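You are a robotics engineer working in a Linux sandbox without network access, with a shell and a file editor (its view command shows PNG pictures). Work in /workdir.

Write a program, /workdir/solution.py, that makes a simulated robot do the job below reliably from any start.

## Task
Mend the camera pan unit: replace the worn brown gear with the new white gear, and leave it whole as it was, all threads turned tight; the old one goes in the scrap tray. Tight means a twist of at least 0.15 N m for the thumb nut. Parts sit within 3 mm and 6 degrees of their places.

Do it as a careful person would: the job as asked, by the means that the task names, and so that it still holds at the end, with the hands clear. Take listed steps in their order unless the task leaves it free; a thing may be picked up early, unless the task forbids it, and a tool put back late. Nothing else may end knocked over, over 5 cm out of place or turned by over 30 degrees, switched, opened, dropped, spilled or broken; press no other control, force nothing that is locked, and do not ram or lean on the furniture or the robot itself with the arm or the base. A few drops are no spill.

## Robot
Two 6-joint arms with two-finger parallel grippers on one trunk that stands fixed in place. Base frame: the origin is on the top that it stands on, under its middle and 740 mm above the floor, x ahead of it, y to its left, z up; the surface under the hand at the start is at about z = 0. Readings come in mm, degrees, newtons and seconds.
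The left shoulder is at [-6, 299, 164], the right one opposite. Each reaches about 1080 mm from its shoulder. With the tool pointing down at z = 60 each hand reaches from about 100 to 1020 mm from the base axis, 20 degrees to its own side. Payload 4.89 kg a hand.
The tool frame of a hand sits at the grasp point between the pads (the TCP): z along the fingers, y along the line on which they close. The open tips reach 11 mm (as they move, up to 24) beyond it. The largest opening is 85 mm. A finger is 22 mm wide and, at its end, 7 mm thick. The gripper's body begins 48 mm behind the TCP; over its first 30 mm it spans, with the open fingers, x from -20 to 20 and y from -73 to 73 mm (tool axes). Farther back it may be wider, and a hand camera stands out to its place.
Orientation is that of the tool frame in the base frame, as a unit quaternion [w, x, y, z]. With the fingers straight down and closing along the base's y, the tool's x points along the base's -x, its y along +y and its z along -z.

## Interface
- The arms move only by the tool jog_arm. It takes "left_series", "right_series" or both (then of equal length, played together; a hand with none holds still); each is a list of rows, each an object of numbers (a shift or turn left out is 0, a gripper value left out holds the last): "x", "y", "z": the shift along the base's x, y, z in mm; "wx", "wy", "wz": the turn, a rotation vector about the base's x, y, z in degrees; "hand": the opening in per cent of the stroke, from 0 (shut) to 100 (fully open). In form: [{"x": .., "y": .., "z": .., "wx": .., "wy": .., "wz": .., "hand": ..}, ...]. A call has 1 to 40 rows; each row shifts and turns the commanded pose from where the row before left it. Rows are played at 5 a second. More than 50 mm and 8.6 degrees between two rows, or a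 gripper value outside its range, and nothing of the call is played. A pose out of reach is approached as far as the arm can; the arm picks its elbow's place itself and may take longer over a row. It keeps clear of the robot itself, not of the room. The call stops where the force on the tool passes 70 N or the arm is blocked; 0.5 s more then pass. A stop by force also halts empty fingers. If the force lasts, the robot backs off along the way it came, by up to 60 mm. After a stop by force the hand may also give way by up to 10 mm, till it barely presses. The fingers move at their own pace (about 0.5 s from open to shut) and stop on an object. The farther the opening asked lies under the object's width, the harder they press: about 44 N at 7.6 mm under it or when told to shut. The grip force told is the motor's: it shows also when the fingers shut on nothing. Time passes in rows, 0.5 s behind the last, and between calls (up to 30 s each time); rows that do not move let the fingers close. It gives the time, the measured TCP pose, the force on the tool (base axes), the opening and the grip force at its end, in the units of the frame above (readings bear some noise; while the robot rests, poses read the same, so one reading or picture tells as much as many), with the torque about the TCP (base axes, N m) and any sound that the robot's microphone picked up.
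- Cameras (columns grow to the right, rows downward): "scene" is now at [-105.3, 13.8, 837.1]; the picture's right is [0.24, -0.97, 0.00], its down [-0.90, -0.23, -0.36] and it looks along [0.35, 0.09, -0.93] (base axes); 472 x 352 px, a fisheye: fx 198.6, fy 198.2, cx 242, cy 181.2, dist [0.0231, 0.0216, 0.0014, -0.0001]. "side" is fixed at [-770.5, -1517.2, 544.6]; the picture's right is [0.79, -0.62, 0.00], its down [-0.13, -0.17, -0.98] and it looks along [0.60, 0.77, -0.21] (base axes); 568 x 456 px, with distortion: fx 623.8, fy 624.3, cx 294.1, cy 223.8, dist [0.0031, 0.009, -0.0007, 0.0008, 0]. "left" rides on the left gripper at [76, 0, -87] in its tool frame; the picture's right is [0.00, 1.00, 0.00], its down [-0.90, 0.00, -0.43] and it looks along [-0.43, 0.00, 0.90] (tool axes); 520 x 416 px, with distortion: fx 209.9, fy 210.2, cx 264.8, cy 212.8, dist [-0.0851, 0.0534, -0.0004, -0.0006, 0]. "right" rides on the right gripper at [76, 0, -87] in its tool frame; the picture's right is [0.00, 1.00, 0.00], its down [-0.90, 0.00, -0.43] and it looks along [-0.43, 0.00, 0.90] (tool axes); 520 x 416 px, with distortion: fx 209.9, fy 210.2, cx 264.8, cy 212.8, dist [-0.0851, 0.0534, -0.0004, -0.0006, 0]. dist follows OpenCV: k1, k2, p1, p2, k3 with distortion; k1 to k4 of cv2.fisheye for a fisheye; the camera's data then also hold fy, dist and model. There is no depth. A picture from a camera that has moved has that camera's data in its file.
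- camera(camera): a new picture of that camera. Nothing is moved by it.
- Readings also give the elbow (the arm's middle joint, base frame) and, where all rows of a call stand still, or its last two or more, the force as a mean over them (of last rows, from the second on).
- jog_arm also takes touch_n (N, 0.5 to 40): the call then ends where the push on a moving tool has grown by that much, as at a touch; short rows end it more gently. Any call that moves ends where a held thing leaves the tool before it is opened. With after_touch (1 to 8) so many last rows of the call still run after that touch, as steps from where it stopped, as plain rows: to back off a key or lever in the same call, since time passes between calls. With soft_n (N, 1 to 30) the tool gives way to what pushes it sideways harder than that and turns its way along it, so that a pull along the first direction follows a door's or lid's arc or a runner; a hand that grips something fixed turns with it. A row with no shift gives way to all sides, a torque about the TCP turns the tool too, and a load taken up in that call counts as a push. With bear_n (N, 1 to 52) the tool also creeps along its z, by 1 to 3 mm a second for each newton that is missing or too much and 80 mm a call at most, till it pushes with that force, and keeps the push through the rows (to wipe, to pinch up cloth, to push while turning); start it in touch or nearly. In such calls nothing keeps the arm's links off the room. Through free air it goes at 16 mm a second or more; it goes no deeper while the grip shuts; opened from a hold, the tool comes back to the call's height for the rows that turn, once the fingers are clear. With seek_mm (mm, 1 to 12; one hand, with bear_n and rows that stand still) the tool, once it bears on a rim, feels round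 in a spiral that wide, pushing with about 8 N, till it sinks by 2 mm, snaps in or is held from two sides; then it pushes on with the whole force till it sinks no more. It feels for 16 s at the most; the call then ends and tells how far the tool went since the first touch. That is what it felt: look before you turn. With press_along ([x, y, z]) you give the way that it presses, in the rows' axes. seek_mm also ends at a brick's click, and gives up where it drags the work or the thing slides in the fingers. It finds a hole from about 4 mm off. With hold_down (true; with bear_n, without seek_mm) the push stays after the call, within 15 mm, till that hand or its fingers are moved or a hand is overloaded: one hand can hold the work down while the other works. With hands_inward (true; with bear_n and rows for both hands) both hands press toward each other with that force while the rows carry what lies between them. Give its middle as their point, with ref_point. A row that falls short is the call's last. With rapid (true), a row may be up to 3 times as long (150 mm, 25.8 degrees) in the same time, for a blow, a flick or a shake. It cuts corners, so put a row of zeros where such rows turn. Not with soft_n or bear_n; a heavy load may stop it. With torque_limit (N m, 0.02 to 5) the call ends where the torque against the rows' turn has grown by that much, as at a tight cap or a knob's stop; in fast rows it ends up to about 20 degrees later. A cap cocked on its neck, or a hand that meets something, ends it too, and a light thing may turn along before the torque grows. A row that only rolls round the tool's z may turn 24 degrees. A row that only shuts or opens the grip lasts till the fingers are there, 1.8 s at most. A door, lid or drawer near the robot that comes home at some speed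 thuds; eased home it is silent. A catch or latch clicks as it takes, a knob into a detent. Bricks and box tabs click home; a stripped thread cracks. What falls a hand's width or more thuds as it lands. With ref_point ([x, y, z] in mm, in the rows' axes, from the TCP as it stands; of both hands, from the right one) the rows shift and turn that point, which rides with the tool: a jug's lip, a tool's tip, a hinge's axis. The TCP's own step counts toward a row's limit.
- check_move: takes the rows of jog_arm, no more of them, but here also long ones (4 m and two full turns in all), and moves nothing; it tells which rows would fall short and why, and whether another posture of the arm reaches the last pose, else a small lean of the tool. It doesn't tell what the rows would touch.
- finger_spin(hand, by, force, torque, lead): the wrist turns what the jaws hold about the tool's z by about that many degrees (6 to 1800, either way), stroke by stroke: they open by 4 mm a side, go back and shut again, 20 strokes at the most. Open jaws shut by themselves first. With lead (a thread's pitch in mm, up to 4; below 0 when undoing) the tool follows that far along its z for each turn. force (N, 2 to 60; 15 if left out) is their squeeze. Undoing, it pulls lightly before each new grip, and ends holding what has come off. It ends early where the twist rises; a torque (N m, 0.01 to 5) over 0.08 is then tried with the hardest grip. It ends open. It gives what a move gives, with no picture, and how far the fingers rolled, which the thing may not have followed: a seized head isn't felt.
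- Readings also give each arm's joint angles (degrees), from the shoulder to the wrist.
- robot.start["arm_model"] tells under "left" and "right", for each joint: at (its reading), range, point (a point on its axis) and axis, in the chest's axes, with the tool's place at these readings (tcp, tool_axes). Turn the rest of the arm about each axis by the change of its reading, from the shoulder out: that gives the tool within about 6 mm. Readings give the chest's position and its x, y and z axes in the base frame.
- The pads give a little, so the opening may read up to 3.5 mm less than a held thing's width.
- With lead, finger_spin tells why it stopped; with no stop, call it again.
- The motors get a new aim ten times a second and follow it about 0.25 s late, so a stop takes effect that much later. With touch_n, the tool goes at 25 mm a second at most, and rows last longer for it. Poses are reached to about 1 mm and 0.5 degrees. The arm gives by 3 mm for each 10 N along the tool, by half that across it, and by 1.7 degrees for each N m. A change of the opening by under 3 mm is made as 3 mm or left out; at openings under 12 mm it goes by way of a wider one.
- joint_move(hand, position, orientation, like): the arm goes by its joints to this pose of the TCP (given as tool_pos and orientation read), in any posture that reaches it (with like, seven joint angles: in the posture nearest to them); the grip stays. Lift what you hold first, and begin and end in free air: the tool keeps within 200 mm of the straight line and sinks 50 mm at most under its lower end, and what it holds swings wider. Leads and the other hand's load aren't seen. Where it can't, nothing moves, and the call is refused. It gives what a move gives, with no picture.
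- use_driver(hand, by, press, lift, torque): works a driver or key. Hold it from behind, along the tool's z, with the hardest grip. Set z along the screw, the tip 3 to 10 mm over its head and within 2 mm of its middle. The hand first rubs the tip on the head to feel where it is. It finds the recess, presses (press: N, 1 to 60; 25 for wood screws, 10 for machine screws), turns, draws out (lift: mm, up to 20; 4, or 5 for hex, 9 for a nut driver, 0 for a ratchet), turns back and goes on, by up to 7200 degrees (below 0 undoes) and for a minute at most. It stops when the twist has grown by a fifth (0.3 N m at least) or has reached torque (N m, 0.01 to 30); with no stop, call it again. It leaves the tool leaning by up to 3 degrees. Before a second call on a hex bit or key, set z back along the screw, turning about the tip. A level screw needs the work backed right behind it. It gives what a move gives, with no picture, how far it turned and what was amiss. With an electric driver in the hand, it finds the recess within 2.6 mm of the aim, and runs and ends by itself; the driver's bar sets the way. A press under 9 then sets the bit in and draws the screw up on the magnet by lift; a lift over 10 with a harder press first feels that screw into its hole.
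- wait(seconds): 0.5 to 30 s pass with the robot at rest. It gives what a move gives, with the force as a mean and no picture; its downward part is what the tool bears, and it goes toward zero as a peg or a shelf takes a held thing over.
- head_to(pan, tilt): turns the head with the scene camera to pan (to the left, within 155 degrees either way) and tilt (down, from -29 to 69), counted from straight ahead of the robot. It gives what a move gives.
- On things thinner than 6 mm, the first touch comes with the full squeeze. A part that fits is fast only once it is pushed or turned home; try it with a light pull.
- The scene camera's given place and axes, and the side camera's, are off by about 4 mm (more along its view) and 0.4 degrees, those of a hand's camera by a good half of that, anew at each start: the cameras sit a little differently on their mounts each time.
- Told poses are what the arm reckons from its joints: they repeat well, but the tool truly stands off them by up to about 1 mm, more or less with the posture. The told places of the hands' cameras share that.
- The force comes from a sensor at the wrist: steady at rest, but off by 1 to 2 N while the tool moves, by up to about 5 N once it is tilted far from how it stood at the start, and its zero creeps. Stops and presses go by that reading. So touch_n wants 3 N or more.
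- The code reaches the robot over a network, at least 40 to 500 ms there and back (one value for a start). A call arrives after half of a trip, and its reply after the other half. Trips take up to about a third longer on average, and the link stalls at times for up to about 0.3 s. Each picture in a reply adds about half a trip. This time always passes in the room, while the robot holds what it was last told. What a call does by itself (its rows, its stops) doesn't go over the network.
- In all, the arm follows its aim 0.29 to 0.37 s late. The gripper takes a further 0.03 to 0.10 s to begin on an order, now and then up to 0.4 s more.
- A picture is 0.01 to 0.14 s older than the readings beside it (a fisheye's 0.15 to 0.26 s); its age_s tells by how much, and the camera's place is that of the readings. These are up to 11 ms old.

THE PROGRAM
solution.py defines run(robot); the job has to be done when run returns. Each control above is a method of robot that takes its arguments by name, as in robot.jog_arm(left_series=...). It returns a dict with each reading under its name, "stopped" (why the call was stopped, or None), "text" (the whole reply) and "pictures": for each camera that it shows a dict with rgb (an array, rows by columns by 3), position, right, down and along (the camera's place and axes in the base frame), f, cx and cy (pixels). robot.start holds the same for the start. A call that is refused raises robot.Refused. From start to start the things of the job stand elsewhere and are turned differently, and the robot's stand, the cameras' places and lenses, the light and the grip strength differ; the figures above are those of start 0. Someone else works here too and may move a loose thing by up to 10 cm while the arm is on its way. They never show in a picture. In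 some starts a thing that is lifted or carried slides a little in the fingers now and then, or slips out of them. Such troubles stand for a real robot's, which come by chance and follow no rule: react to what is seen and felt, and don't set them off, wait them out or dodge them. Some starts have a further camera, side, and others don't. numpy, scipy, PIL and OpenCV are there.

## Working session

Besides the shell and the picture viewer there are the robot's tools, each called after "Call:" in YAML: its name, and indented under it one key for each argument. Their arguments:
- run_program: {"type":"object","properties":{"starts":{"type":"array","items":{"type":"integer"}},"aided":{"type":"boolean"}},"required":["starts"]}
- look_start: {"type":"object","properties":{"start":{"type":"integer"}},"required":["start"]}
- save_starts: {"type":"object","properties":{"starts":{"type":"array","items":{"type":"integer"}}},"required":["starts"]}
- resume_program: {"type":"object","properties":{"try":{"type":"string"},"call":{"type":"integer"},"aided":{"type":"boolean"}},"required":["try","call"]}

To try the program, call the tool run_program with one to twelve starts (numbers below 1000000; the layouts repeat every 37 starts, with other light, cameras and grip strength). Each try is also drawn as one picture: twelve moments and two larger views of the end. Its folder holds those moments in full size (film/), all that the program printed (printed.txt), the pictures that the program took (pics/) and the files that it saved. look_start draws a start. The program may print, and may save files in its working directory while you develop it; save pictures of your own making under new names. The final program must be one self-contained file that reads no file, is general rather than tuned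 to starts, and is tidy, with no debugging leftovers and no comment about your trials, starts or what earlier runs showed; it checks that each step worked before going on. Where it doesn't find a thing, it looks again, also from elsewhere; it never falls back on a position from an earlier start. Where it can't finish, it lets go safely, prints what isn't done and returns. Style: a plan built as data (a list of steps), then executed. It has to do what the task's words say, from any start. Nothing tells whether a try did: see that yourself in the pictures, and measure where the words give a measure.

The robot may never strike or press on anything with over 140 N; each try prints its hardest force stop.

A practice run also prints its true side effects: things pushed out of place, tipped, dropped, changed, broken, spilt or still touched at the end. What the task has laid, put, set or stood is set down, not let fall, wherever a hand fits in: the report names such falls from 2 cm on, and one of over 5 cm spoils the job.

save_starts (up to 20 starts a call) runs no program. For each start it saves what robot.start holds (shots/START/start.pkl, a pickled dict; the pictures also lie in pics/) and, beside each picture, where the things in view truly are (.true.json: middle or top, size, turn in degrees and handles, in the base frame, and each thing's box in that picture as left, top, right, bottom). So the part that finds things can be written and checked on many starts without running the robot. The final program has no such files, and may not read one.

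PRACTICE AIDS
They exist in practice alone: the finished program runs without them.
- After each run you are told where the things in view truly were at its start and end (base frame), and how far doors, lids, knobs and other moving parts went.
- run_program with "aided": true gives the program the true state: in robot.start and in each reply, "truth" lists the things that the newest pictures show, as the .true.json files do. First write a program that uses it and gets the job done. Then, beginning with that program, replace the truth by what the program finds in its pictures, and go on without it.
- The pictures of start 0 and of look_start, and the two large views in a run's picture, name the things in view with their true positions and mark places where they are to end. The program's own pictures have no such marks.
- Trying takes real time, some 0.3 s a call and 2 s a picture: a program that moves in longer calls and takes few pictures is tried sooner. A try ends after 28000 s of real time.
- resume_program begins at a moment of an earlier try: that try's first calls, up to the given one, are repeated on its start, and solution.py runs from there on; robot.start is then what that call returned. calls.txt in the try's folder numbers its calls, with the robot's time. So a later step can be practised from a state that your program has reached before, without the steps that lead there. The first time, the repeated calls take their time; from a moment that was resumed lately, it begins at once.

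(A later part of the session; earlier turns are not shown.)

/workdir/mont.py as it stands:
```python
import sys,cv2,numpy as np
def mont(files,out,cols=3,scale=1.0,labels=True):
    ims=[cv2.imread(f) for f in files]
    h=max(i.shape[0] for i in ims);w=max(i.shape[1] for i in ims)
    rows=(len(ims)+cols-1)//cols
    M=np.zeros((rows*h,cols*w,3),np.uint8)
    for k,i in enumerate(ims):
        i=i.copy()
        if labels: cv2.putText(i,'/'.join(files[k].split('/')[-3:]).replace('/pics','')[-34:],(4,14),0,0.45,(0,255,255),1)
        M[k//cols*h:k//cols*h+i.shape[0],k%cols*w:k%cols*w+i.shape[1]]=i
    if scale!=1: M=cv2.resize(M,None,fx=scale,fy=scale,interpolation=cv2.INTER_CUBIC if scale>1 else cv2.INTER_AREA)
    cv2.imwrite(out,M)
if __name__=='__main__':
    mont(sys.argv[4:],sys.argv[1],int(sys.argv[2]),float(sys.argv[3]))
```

View /workdir/v/a.png

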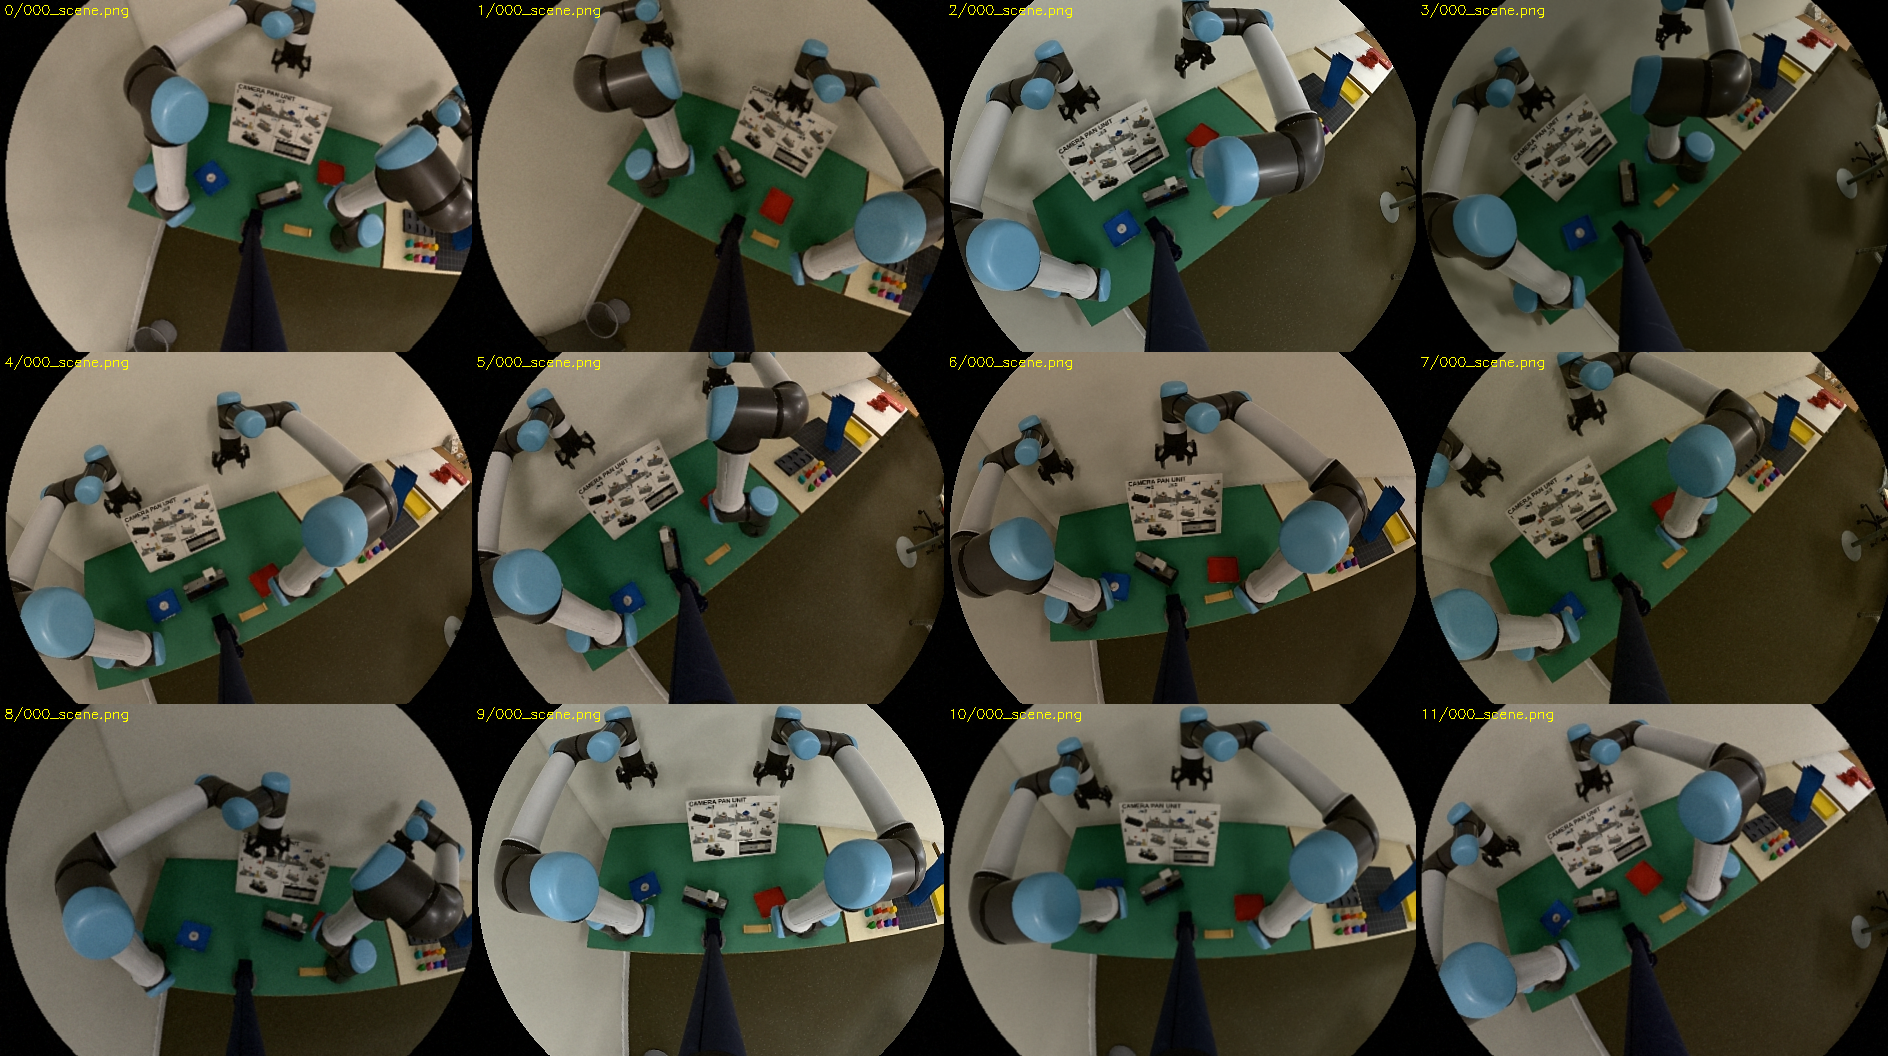

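```bash
cd /workdir; cat > tab2.py <<'E'
import json,glob,pickle,numpy as np
names={}
for s in range(37):
    T={}
    for f in glob.glob(f'shots/{s}/pics/*.true.json'):
        for t in json.load(open(f))['things']: T[t['name']]=t
    for n,t in T.items(): names.setdefault(n,[]).append((s,tuple(t['size'])))
    H=T['pan unit housing']; c=np.array(H['centre']); a=np.radians(H['yaw']); R=np.array([[np.cos(a),np.sin(a)],[-np.sin(a),np.cos(a)]])
    o=''
    for n in ['worn brown gear','blue gear','brass output gear','thumb nut','study camera','bearing plate']:
        if n in T:
            p=np.array(T[n]['centre']); q=R@(p-c)[:2]; o+=' | %s %4.0f %3.0f %3.0f y%d'%(n[:4],q[0],q[1],p[2],T[n]['yaw']-H['yaw'])
    print(s,o, T.get('pan scrap',{}).get('top'),T.get('pan scrap',{}).get('yaw'))
for n,v in names.items(): print(n,len(v),set(x[1] for x in v), [x[0] for x in v] if len(v)<10 else '')
E
python3 tab2.py; python3 mont.py v/a.png 3 1 $(for i in 16 20 30; do echo shots/$i/pics/000_scene.png;done;for i in 16 20 30; do echo shots/$i/pics/000_side.png; done)
```

```text
0  | worn  -27  -0  57 y0 | blue    2  -0  65 y0 | bras   34  -0  87 y0 | thum  -78   1  92 y0 | stud   34  -6 123 y0 | bear    0   0  81 y0 [349.0, -318.0, 4.0] -90.0
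1  | worn  -27  -0  57 y0 | blue    1  -0  65 y0 | bras   33   1  87 y0 | thum   78   1  92 y0 | stud   33  -6 123 y0 | bear    0   0  81 y0 [203.0, -135.0, 4.0] -6.0
2  | worn  -27  -0  57 y0 | blue    2  -0  65 y0 | bras   33  -0  87 y0 | thum   78  -0  92 y0 | stud   32  -6 123 y0 | bear    0   0  81 y0 [286.0, -430.0, 4.0] -75.0
3  | worn  -27   1  57 y0 | blue    2   0  65 y0 | bras   32   0  87 y0 | thum   78  -1  92 y0 | stud   33  -6 123 y0 | bear    0   0  81 y0 [227.0, -394.0, 4.0] -121.0
4  | worn  -27  -1  57 y0 | blue    2  -0  65 y0 | bras   33   0  87 y0 | thum   78  -0  92 y0 | stud   34  -6 123 y0 | bear    0   0  81 y0 [149.0, -265.0, 4.0] -83.0
5  | worn  -28   1  57 y0 | blue    2   1  65 y0 | bras   33   0  87 y0 | thum  -78   1  92 y0 | stud   33  -6 123 y0 | bear    0   0  81 y0 [253.0, -361.0, 4.0] -87.0
6  | worn  -26   0  57 y0 | blue    2   1  65 y0 | bras   33  -0  87 y0 | thum   78   0  92 y0 | stud   34  -6 123 y0 | bear    0   0  81 y0 [162.0, -242.0, 4.0] -101.0
7  | worn  -27  -0  57 y0 | blue    2   0  65 y0 | bras   33  -0  87 y0 | thum   78  -1  92 y0 | stud   33  -6 123 y0 | bear    0   0  81 y0 [196.0, -388.0, 4.0] -100.0
8  | worn  -27  -0  57 y0 | blue    2  -0  65 y0 | bras   34   1  87 y0 | thum   78   1  92 y0 | stud   34  -6 123 y0 | bear    0   0  81 y0 [253.0, -381.0, 4.0] -120.0
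9  | worn  -27  -0  57 y0 | blue    2  -0  65 y0 | bras   33   0  87 y0 | thum   79   0  92 y0 | stud   34  -6 123 y0 | bear    0   0  81 y0 [163.0, -269.0, 4.0] -73.0
10  | worn  -27   1  57 y0 | blue    1   0  65 y0 | bras   33   1  87 y0 | thum   77   1  92 y0 | stud   33  -5 123 y0 | bear    0   0  81 y0 [108.0, -289.0, 4.0] -89.0
11  | worn  -27  -1  57 y0 | blue    2  -0  65 y0 | bras   33  -0  87 y0 | thum   78  -0  92 y0 | stud   33  -7 123 y0 | bear    0   0  81 y0 [253.0, -167.0, 4.0] -166.0
12  | worn  -27  -1  57 y0 | blue    2  -0  65 y0 | bras   33  -0  87 y0 | thum   78  -0  92 y0 | stud   33  -7 123 y0 | bear    0   0  81 y0 [217.0, -365.0, 4.0] -129.0
13  | worn  -27   0  57 y0 | blue    2  -0  65 y0 | bras   33  -0  87 y0 | thum   78   1  92 y0 | stud   33  -6 123 y0 | bear    0   0  81 y0 [200.0, -249.0, 4.0] -61.0
14  | worn  -27   0  57 y0 | blue    1  -0  65 y0 | bras   32  -0  87 y0 | thum   77   0  92 y0 | stud   33  -6 123 y0 | bear    0   0  81 y0 [217.0, -249.0, 4.0] -20.0
15  | worn  -27  -0  57 y0 | blue    2   0  65 y0 | bras   33  -0  87 y0 | thum   78   0  92 y0 | stud   33  -6 123 y0 | bear    0   0  81 y0 [330.0, -328.0, 4.0] -88.0
16  | worn  -27   0  57 y0 | blue    2   0  65 y0 | bras   33   1  87 y0 | thum   79   1  92 y0 | stud   34  -5 123 y0 | bear    0   0  81 y0 [65.0, 169.0, 4.0] -144.0
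17  | worn  -27   0  57 y0 | blue    1   0  65 y0 | bras   33   1  87 y0 | thum   77   0  92 y0 | stud   33  -6 123 y0 | bear    0   0  81 y0 [245.0, -386.0, 4.0] -58.0
18  | worn  -27  -0  57 y0 | blue    2   1  65 y0 | bras   33   0  87 y0 | thum   78  -0  92 y0 | stud   33  -6 123 y0 | bear    0   0  81 y0 [250.0, -335.0, 4.0] -69.0
19  | worn  -26   1  57 y0 | blue    2  -0  65 y0 | bras   33  -0  87 y0 | thum   79  -0  92 y0 | stud   33  -6 123 y0 | bear    0   0  81 y0 [213.0, -143.0, 4.0] -171.0
20  | worn  -27   1  57 y0 | blue    2   1  65 y0 | bras   33   0  87 y0 | thum   79  -1  92 y0 | stud   34  -6 123 y0 | bear    0   0  81 y0 [15.0, 177.0, 4.0] -111.0
21  | worn  -27   0  57 y0 | blue    2   0  65 y0 | bras   33  -0  87 y0 | thum   78  -0  92 y0 | stud   34  -6 123 y0 | bear    0   0  81 y0 [227.0, -192.0, 4.0] 46.0
22  | worn  -27   0  57 y0 | blue    1   0  65 y0 | bras   33   0  87 y0 | thum   78  -0  92 y0 | stud   32  -6 123 y0 | bear    0   0  81 y0 [251.0, -252.0, 4.0] -92.0
23  | worn  -26  -0  57 y0 | blue    2  -0  65 y0 | bras   33   0  87 y0 | thum   79   1  92 y0 | stud   34  -6 123 y0 | bear    0   0  81 y0 [191.0, -207.0, 4.0] -23.0
24  | worn  -26   1  57 y0 | blue    2   1  65 y0 | bras   34   1  87 y0 | thum   78   0  92 y0 | stud   34  -6 123 y0 | bear    0   0  81 y0 [238.0, -289.0, 4.0] -74.0
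25  | worn  -28  -0  57 y0 | blue    1  -0  65 y0 | bras   33   0  87 y0 | thum   78   1  92 y0 | stud   33  -6 123 y0 | bear    0   0  81 y0 [249.0, -440.0, 4.0] -118.0
26  | worn  -27   0  57 y0 | blue    2   1  65 y0 | bras   33   1  87 y0 | thum   78   1  92 y0 | stud   33  -5 123 y0 | bear    0   0  81 y0 [179.0, -195.0, 4.0] -131.0
27  | worn  -28   1  57 y0 | blue    1   0  65 y0 | bras   33   0  87 y0 | thum   78  -0  92 y0 | stud   32  -6 123 y0 | bear    0   0  81 y0 [275.0, -350.0, 4.0] -100.0
28  | worn  -27   0  57 y0 | blue    2   0  65 y0 | bras   33  -0  87 y0 | thum   78  -0  92 y0 | stud   33  -6 123 y0 | bear    0   0  81 y0 [207.0, -273.0, 4.0] -91.0
29  | worn  -27   0  57 y0 | blue    2  -1  65 y0 | bras   33  -0  87 y0 | thum   78  -1  92 y0 | stud   33  -7 123 y0 | bear    0   0  81 y0 [230.0, -276.0, 4.0] -70.0
30  | worn  -27  -1  57 y0 | blue    1  -0  65 y0 | bras   33   0  87 y0 | thum   78  -0  92 y0 | stud   33  -6 123 y0 | bear    0   0  81 y0 [225.0, -444.0, 4.0] -86.0
31  | worn  -27   0  57 y0 | blue    1   0  65 y0 | bras   33   0  87 y0 | thum   78  -0  92 y0 | stud   33  -5 123 y0 | bear    0   0  81 y0 [356.0, -352.0, 4.0] -108.0
32  | worn  -27  -0  57 y0 | blue    2   0  65 y0 | bras   33  -0  87 y0 | thum   78   0  92 y0 | stud   32  -6 123 y0 | bear    0   0  81 y0 [191.0, -130.0, 4.0] -130.0
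33  | worn  -27  -0  57 y0 | blue    2   0  65 y0 | bras   33  -1  87 y0 | thum   78  -0  92 y0 | stud   33  -6 123 y0 | bear    0   0  81 y0 [235.0, -202.0, 4.0] 165.0
34  | blue    2   0  65 y0 | thum   79   0  92 y0 | stud   33  -7 123 y0 | bear    0   0  81 y0 [159.0, -214.0, 4.0] -68.0
35  | worn  -28   1  57 y0 | blue    2   1  65 y0 | bras   33   0  87 y0 | thum   78  -0  92 y0 | stud   32  -6 123 y0 | bear    0   0  81 y0 [260.0, -389.0, 4.0] -84.0
36  | worn  -27   1  57 y0 | blue    1   0  65 y0 | bras   32   0  87 y0 | thum   77  -0  92 y0 | stud   33  -6 123 y0 | bear    0   0  81 y0 [283.0, -325.0, 4.0] -97.0
pan unit housing 37 {(190.0, 80.0, 96.0)} 
white gear 37 {(40.0, 40.0, 22.0)} 
blue gear 37 {(44.0, 44.0, 22.0)} 
brass output gear 36 {(48.0, 48.0, 50.0)} 
bearing plate 37 {(184.0, 40.0, 6.0)} 
thumb nut 37 {(22.0, 22.0, 18.0)} 
study camera 37 {(44.0, 44.0, 43.0)} 
worn brown gear 36 {(40.0, 40.0, 22.0)} 
pan scrap 37 {(134.0, 114.0)} 
pan unit leaflet 35 {(420.0, 193.0, 265.0)} 
scrap tray 17 {(140.0, 120.0, 18.0)} 
spares tray 11 {(140.0, 120.0, 18.0)} 
plate rest 1 {(122.0, 34.0, 18.0)} [16]
```

View /workdir/v/a.png

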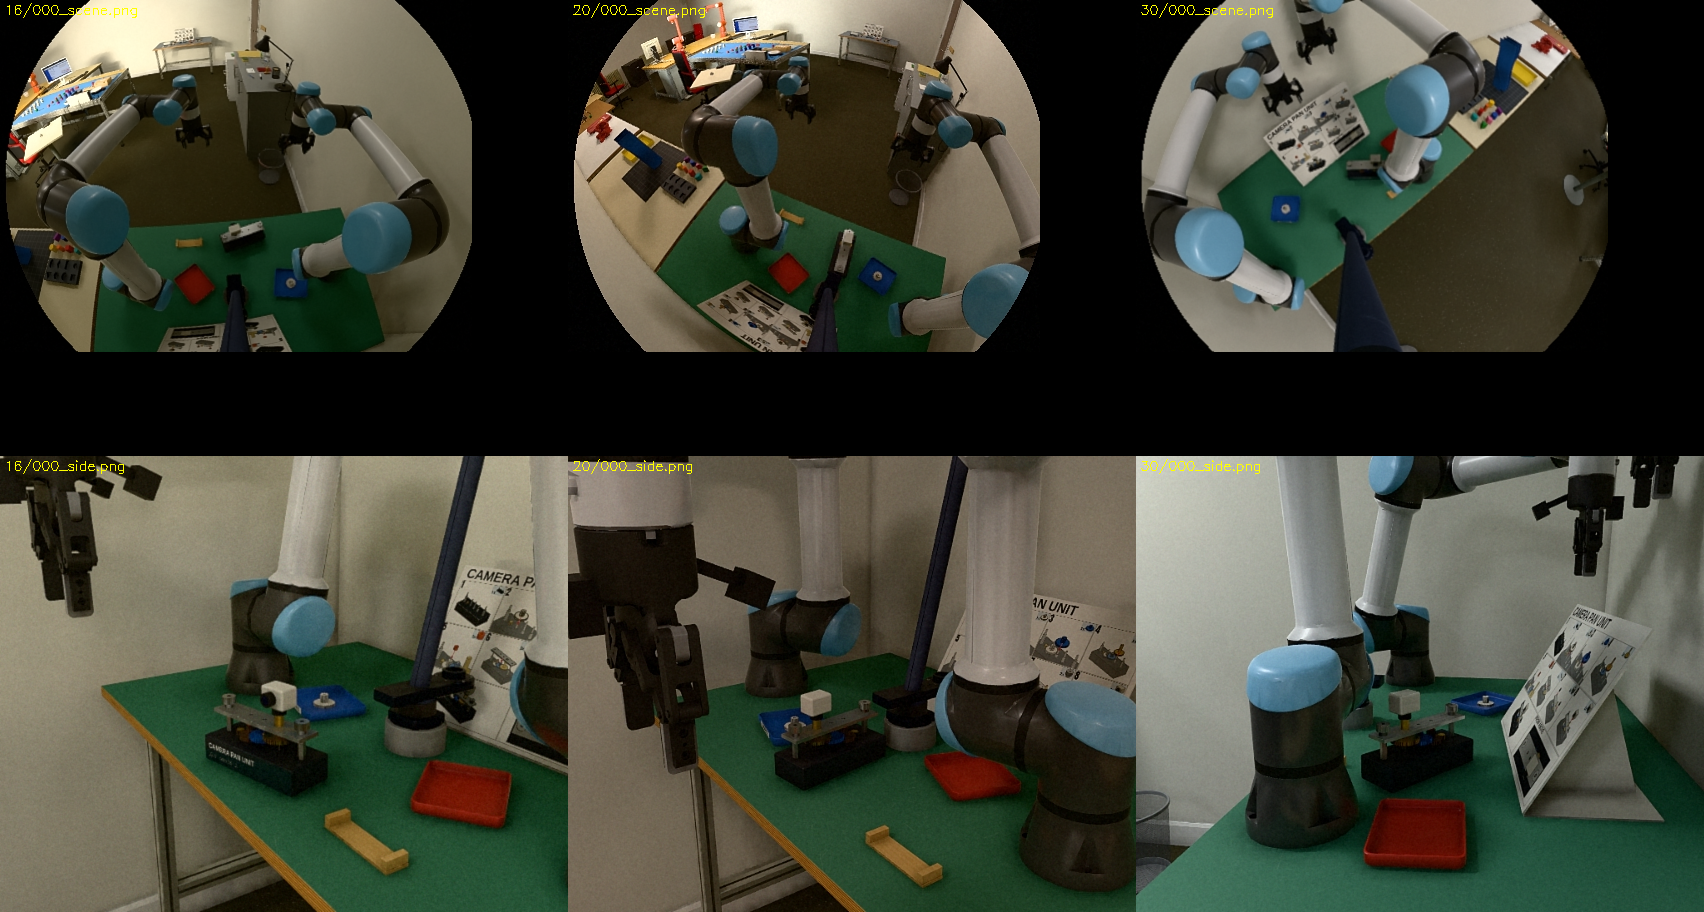

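```bash
cd /workdir; cat > lib0.py <<'E'
import numpy as np, cv2, json, pickle
from scipy.spatial.transform import Rotation as Rot
def q2R(q): return Rot.from_quat([q[1],q[2],q[3],q[0]]).as_matrix()
def R2q(R):
    q=Rot.from_matrix(R).as_quat(); return [q[3],q[0],q[1],q[2]]
DOWN=np.diag([-1.,1,-1])
def Rz(a): return Rot.from_euler('z',a,degrees=True).as_matrix()
def Ry(a): return Rot.from_euler('y',a,degrees=True).as_matrix()
def Rx(a): return Rot.from_euler('x',a,degrees=True).as_matrix()
class B:
    def __init__(s,robot):
        s.r=robot; s.last=robot.start; s.n=0
    def pose(s,h): return np.array(s.last[h+'_tool_pos'],float), q2R(s.last[h+'_orientation'])
    def rows(s,h,p,R=None,hand=None,step=40,ang=8):
        p0,R0=s.pose(h)
        d=np.array(p,float)-p0
        w=np.zeros(3) if R is None else Rot.from_matrix(R@R0.T).as_rotvec(degrees=True)
        n=int(max(1,np.ceil(np.linalg.norm(d)/step),np.ceil(np.linalg.norm(w)/ang)))
        row=dict(x=d[0]/n,y=d[1]/n,z=d[2]/n,wx=w[0]/n,wy=w[1]/n,wz=w[2]/n)
        row={k:float(v) for k,v in row.items()}
        if hand is not None: row['hand']=hand
        return [dict(row) for _ in range(n)]
    def jog(s,h,rows,**k):
        s.last=s.r.jog_arm(**{h+'_series':rows},**k)
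        L=s.last
        print('jog',h,L[h+'_tool_pos'],'F',L[h+'_wrist_force'],'M',L[h+'_moment'],'w',L[h+'_grip_width'],'g',L[h+'_gripper_force'],'stop',L['stopped'],'pics',list(L['pictures']))
        return s.last
    def go(s,h,p,R=None,hand=None,step=40,ang=8,**k):
        return s.jog(h,s.rows(h,p,R,hand,step,ang),**k)
    def cam(s,c,name=None):
        o=s.r.camera(camera=c); p=o['pictures'][c]
        if name:
            pickle.dump((p,{k:v for k,v in o.items() if k!='pictures'}),open(name+'.pkl','wb'))
        return p
    def thing(s,n):
        for t in s.r.start['truth']:
            if t['name']==n: return t
E
cat lib0.py > solution.py; cat >> solution.py <<'E'
def run(robot):
    b=B(robot)
    print(json.dumps(robot.start['truth'])[:3000])
    h='left'
    b.go(h,[480,0,370])
    print(b.last['text'])
    b.go(h,[300,0,370])
    b.go(h,[300,0,260],Ry(-35)@DOWN); b.cam(h)
    for y,z,x in [(100,260,385),(0,260,385),(-100,260,385),(-100,160,320),(0,160,320),(100,160,320)]:
        b.go(h,[x,y,z],Ry(-25)@DOWN); b.cam(h)
    b.go(h,[300,0,300],DOWN)
    c=np.array([167,-79,0.])
    for yaw in [0,31,80,121,160]:
        b.go(h,c+[0,0,190],Rz(yaw)@DOWN); b.cam(h)
        print(b.last['left_joint angles'])
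    print(b.last['text'])
E
```

```text
(no output)
```

Call:
run_program:
  starts: [0]
  aided: true

```text
start 0: the program ran to its end; ended at 27 s after 27 calls; force stops 0; side effects: none; picture: runs/004_start0/film.png
truly, at the start (base frame, mm): pan unit housing middle [167.0, -79.0, 48.0], turned -59.0 degrees; white gear middle [189.0, 235.0, 15.0], turned -129.0 degrees; blue gear middle [168.0, -81.0, 65.0], turned -59.0 degrees; brass output gear middle [184.0, -108.0, 87.0], turned -59.0 degrees; bearing plate middle [167.0, -79.0, 81.0], turned -59.0 degrees; thumb nut middle [128.0, -12.0, 92.0], turned -59.0 degrees; study camera middle [179.0, -111.0, 123.0], turned -59.0 degrees; worn brown gear middle [153.0, -56.0, 57.0], turned -59.0 degrees; pan scrap top [349.0, -318.0, 4.0], turned -90.0 degrees; pan unit leaflet middle [482.0, -2.0, 133.0], turned -93.0 degrees; scrap tray middle [349.0, -318.0, 9.0], turned -90.0 degrees
truly, at the end (base frame, mm): pan unit housing middle [167.0, -79.0, 48.0], turned -59.0 degrees; white gear middle [189.0, 235.0, 15.0], turned -129.0 degrees; blue gear middle [168.0, -81.0, 65.0], turned -59.0 degrees; brass output gear middle [184.0, -108.0, 87.0], turned -59.0 degrees; bearing plate middle [167.0, -79.0, 81.0], turned -59.0 degrees; thumb nut middle [128.0, -12.0, 92.0], turned -59.0 degrees; thumb nut middle [207.0, -146.0, 92.0], turned -59.0 degrees; study camera middle [179.0, -111.0, 123.0], turned -59.0 degrees; worn brown gear middle [153.0, -56.0, 57.0], turned -59.0 degrees; pan scrap top [349.0, -318.0, 4.0], turned -90.0 degrees; plate rest middle [45.0, -190.0, 9.0], turned -90.0 degrees; pan unit leaflet middle [482.0, -2.0, 133.0], turned -93.0 degrees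; scrap tray middle [349.0, -318.0, 9.0], turned -90.0 degrees; spares tray middle [189.0, 235.0, 9.0], turned -129.0 degrees
 [299.9, 0.5, 260.3] F [-0.8, 1.3, -0.3] M [-0.11, -0.02, -0.04] w 85.3 g 0.1 stop None pics []
jog left [384.7, 99.7, 260.0] F [-0.6, 1.6, -0.5] M [-0.17, -0.06, -0.04] w 85.3 g 0.1 stop None pics []
jog left [384.8, 0.1, 260.2] F [-0.9, 1.0, -0.6] M [-0.1, -0.08, -0.02] w 85.3 g 0.0 stop None pics []
jog left [385.8, -99.9, 259.1] F [-0.6, 1.8, -1.0] M [-0.21, -0.06, -0.07] w 85.3 g 0.1 stop None pics []
jog left [320.4, -100.1, 160.9] F [-0.4, 0.7, -0.4] M [-0.06, -0.02, 0.02] w 85.3 g 0.1 stop None pics []
jog left [319.9, -0.1, 160.3] F [-0.6, 0.6, -1.1] M [-0.04, -0.09, 0.01] w 85.3 g 0.1 stop None pics []
jog left [319.8, 100.0, 159.4] F [-0.9, 1.5, -1.3] M [-0.15, -0.14, -0.04] w 85.3 g 0.0 stop None pics []
jog left [299.6, 0.1, 300.4] F [0.0, -0.1, -0.1] M [0.02, 0.0, -0.01] w 85.3 g 0.0 stop None pics []
jog left [167.3, -78.5, 188.9] F [0.5, -0.2, 0.4] M [0.04, 0.07, 0.0] w 85.3 g 0.1 stop None pics []
[62.6, 4.4, 0.0, 109.2, 113.5, 89.9, 62.4]
jog left [167.1, -78.4, 190.8] F [0.3, 0.8, 0.3] M [-0.12, 0.03, 0.01] w 85.3 g 0.0 stop None pics []
[62.6, 4.2, 0.0, 109.1, 113.5, 89.9, 93.5]
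jog left [167.4, -79.2, 189.8] F [0.2, -0.2, -0.1] M [0.02, 0.03, 0.01] w 85.3 g 0.0 stop None pics []
[62.7, 4.4, 0.0, 109.1, 113.6, 90.0, 142.9]
jog left [168.1, -78.7, 189.7] F [-0.1, 0.9, 0.9] M [-0.13, -0.03, 0.01] w 85.3 g 0.0 stop None pics []
[62.3, 4.4, 0.0, 109.1, 113.4, 89.5, 175.1]
jog left [169.3, -78.7, 189.4] F [-0.4, 0.5, 0.4] M [-0.07, -0.07, 0.0] w 85.3 g 0.1 stop None pics []
[62.2, 4.4, 0.0, 109.1, 113.5, 89.5, 175.5]
t: 26.9
left_tool_pos: [169.3, -78.7, 189.4]
left_orientation: [0.004, 0.835, -0.55, -0.002]
left_wrist_force: [-0.4, 0.5, 0.4]
left_moment: [-0.07, -0.07, 0.0]
left_grip_width: 85.3
left_gripper_force: 0.1
left_joint angles: [62.2, 4.4, 0.0, 109.1, 113.5, 89.5, 175.5]
left_elbow: [68.9, 387.9, 588.1]
left hand out of reach, approached as far as the arm can: row 1 (row 1: joint 6 at its end (1 is at the shoulder); short by 1.0 mm and 8.0 degrees)
right_tool_pos: [468.4, -598.1, 312.6]
right_orientation: [0.001, 0.001, 1.0, -0.001]
right_wrist_force: [0.0, -0.1, -0.5]
right_moment: [0.02, 0.0, 0.0]
right_grip_width: 85.3
right_gripper_force: 0.0
right_joint angles: [-41.1, -9.0, 0.0, 103.3, 94.4, 90.0, -41.0]
right_elbow: [13.9, -371.0, 584.0]
left joints allow a turn about the tool's z of: [350.0, 0.0]
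chest position: [0.2, -0.0, 164.0]
chest axes: [[1.0, 0.0, 0.0], [0.0, 1.0, 0.0], [0.0, 0.0, 1.0]]
head pan, tilt: [14.2, 68.8]
```

```bash
cd /workdir; ls runs/004_start0 runs/004_start0/pics; head -c 3500 runs/004_start0/printed.txt; cat runs/004_start0/calls.txt | cut -c1-200 | head
```

```text
runs/004_start0:
calls.txt
film
film.png
pics
printed.txt
solution.py

runs/004_start0/pics:
000_left.json
000_left.png
000_right.json
000_right.png
000_scene.json
000_scene.png
000_side.json
000_side.png
004_left.json
004_left.png
007_left.json
007_left.png
009_left.json
009_left.png
012_left.json
012_left.png
014_left.json
014_left.png
016_left.json
016_left.png
019_left.json
019_left.png
022_left.json
022_left.png
025_left.json
025_left.png
027_left.json
027_left.png
029_left.json
029_left.png
032_left.json
032_left.png
[{"name": "pan unit housing", "centre": [167.0, -79.0, 48.0], "size": [190.0, 80.0, 96.0], "yaw": -59.0, "tilt": 0, "foot_top_z": [0.0, 96.0]}, {"name": "white gear", "centre": [189.0, 235.0, 15.0], "size": [40.0, 40.0, 22.0], "yaw": -129.0, "tilt": 0, "foot_top_z": [4.0, 26.0]}, {"name": "blue gear", "centre": [168.0, -81.0, 65.0], "size": [44.0, 44.0, 22.0], "yaw": -59.0, "tilt": 0, "foot_top_z": [54.0, 76.0]}, {"name": "brass output gear", "centre": [184.0, -108.0, 87.0], "size": [48.0, 48.0, 50.0], "yaw": -59.0, "tilt": 0, "foot_top_z": [62.0, 112.0]}, {"name": "bearing plate", "centre": [167.0, -79.0, 81.0], "size": [184.0, 40.0, 6.0], "yaw": -59.0, "tilt": 0, "foot_top_z": [78.0, 84.0]}, {"name": "thumb nut", "centre": [128.0, -12.0, 92.0], "size": [22.0, 22.0, 18.0], "yaw": -59.0, "tilt": 0, "foot_top_z": [83.0, 101.0]}, {"name": "study camera", "centre": [179.0, -111.0, 123.0], "size": [44.0, 44.0, 43.0], "yaw": -59.0, "tilt": 0, "foot_top_z": [101.0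, 144.0]}, {"name": "worn brown gear", "centre": [153.0, -56.0, 57.0], "size": [40.0, 40.0, 22.0], "yaw": -59.0, "tilt": 0, "foot_top_z": [46.0, 68.0]}, {"name": "pan scrap", "top": [349.0, -318.0, 4.0], "size": [134.0, 114.0], "yaw": -90.0}, {"name": "pan unit leaflet", "centre": [482.0, -2.0, 133.0], "size": [420.0, 193.0, 265.0], "yaw": -93.0, "tilt": 0, "foot_top_z": [0.0, 265.0]}, {"name": "scrap tray", "centre": [349.0, -318.0, 9.0], "size": [140.0, 120.0, 18.0], "yaw": -90.0, "tilt": 0, "foot_top_z": [0.0, 18.0]}]
jog left [479.5, 0.5, 369.8] F [0.1, -0.4, 0.0] M [0.08, 0.01, 0.02] w 85.3 g 0.0 stop None pics []
t: 1.4
left_tool_pos: [479.5, 0.5, 369.8]
left_orientation: [0.0, 0.0, 1.0, 0.0]
left_wrist_force: [0.1, -0.4, 0.0]
left_moment: [0.08, 0.01, 0.02]
left_grip_width: 85.3
left_gripper_force: 0.0
left_joint angles: [32.0, 11.8, 0.0, 73.5, 85.4, 90.0, 32.0]
left_elbow: [130.0, 368.0, 580.0]
right_tool_pos: [468.4, -598.1, 312.5]
right_orientation: [0.001, 0.001, 1.0, 0.0]
right_wrist_force: [0.1, 0.1, -0.3]
right_moment: [-0.02, 0.01, -0.01]
right_grip_width: 85.3
right_gripper_force: 0.0
right_joint angles: [-41.1, -9.0, 0.0, 103.3, 94.4, 90.0, -41.0]
right_elbow: [14.9, -371.1, 584.0]
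left joints allow a turn about the tool's z of: [200.0, -140.0]
chest position: [0.2, -0.0, 164.0]
chest axes: [[1.0, 0.0, 0.0], [0.0, 1.0, 0.0], [0.0, 0.0, 1.0]]
head pan, tilt: [14.2, 68.8]
jog left [300.4, -0.3, 369.6] F [-0.3, -0.2, -0.1] M [0.05, -0.05, 0.01] w 85.3 g 0.0 stop None pics []
jog left [299.9, 0.5, 260.3] F [-0.8, 1.3, -0.3] M [-0.11, -0.02, -0.04] w 85.3 g 0.1 stop None pics []
jog left [384.7, 99.7, 260.0] F [-0.6, 1.6, -0.5] M [-0.17, -0.06, -0.04] w 85.3 g 0.1 stop None pics []
jog left [384.8, 0.1, 260.2] F [-0.9, 1.0, -0.6] M [-0.1, -0.08, -0.02] w 85.3 g 0.0 stop None pics []
jog left [385.8, -99.9, 259.1] F [-0.6, 1.8, -1.0] M [-0.21, -0.06, -0.07] w 85.3 g 0.1 stop None pics []
jog left [320.4, -100.1, 160.9] F [-0.4, 0.7, -0.4] M [-0.06, -0.02, 0.02] w 85.3 g 0.1 stop None pics []
jog left [319.9, -0.1, 160.3] F [-0.6, 0.6, -1.1] M [-0.04, -0.09, 0.01] w 85.3 g 0.1 stop None pics []
jog left [319.8, 100.0, 159.4] F [-0.9, 1.5, -1.3] M [-0.15, -0.14, -0.04] w 85.3 g 0.0 stop None pics []
jog left [299.6, 0.1, 300.4] F [0.0, -0.1, -0.1] M [0.02, 0.0, -0.01] w 85.3 g 0.0 stop None pics []
jog left [167.3, -78.5, 188.9] F [0.5, -0.2, 0.4] M [0.04, 0.07, 0.0] w 85.3 g 0.1 stop None pics []
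[62.6, 4.4, 0.0, 109.2, 113.5, 89.9, 62.4]
jog left [167.1, -78.4, 190.8] F [01 1.4 s jog_arm
2 3.2 s jog_arm
3 5.0 s jog_arm
4 5.2 s camera
5 6.8 s jog_arm
6 7.0 s camera
7 8.5 s jog_arm
8 8.7 s camera
9 10.2 s jog_arm
10 10.3 s camera
```

```bash
cd /workdir; python3 - <<'E'
import cv2,numpy as np
P='runs/004_start0/pics/'
def m(ns,out,cols,sc,rot=True):
    ims=[cv2.imread(P+f'{n:03d}_left.png') for n in ns]
    ims=[cv2.resize((i[::-1,::-1] if rot else i),None,fx=sc,fy=sc,interpolation=cv2.INTER_CUBIC) for i in ims]
    while len(ims)%cols: ims.append(ims[0]*0)
    cv2.imwrite(out,np.vstack([np.hstack(ims[i:i+cols]) for i in range(0,len(ims),cols)]))
m([7,12,19,14],'v/a.png',2,1.8)
m([22,25,27,29],'v/b.png',2,1.8,False)
E
```

```text
(no output)
```

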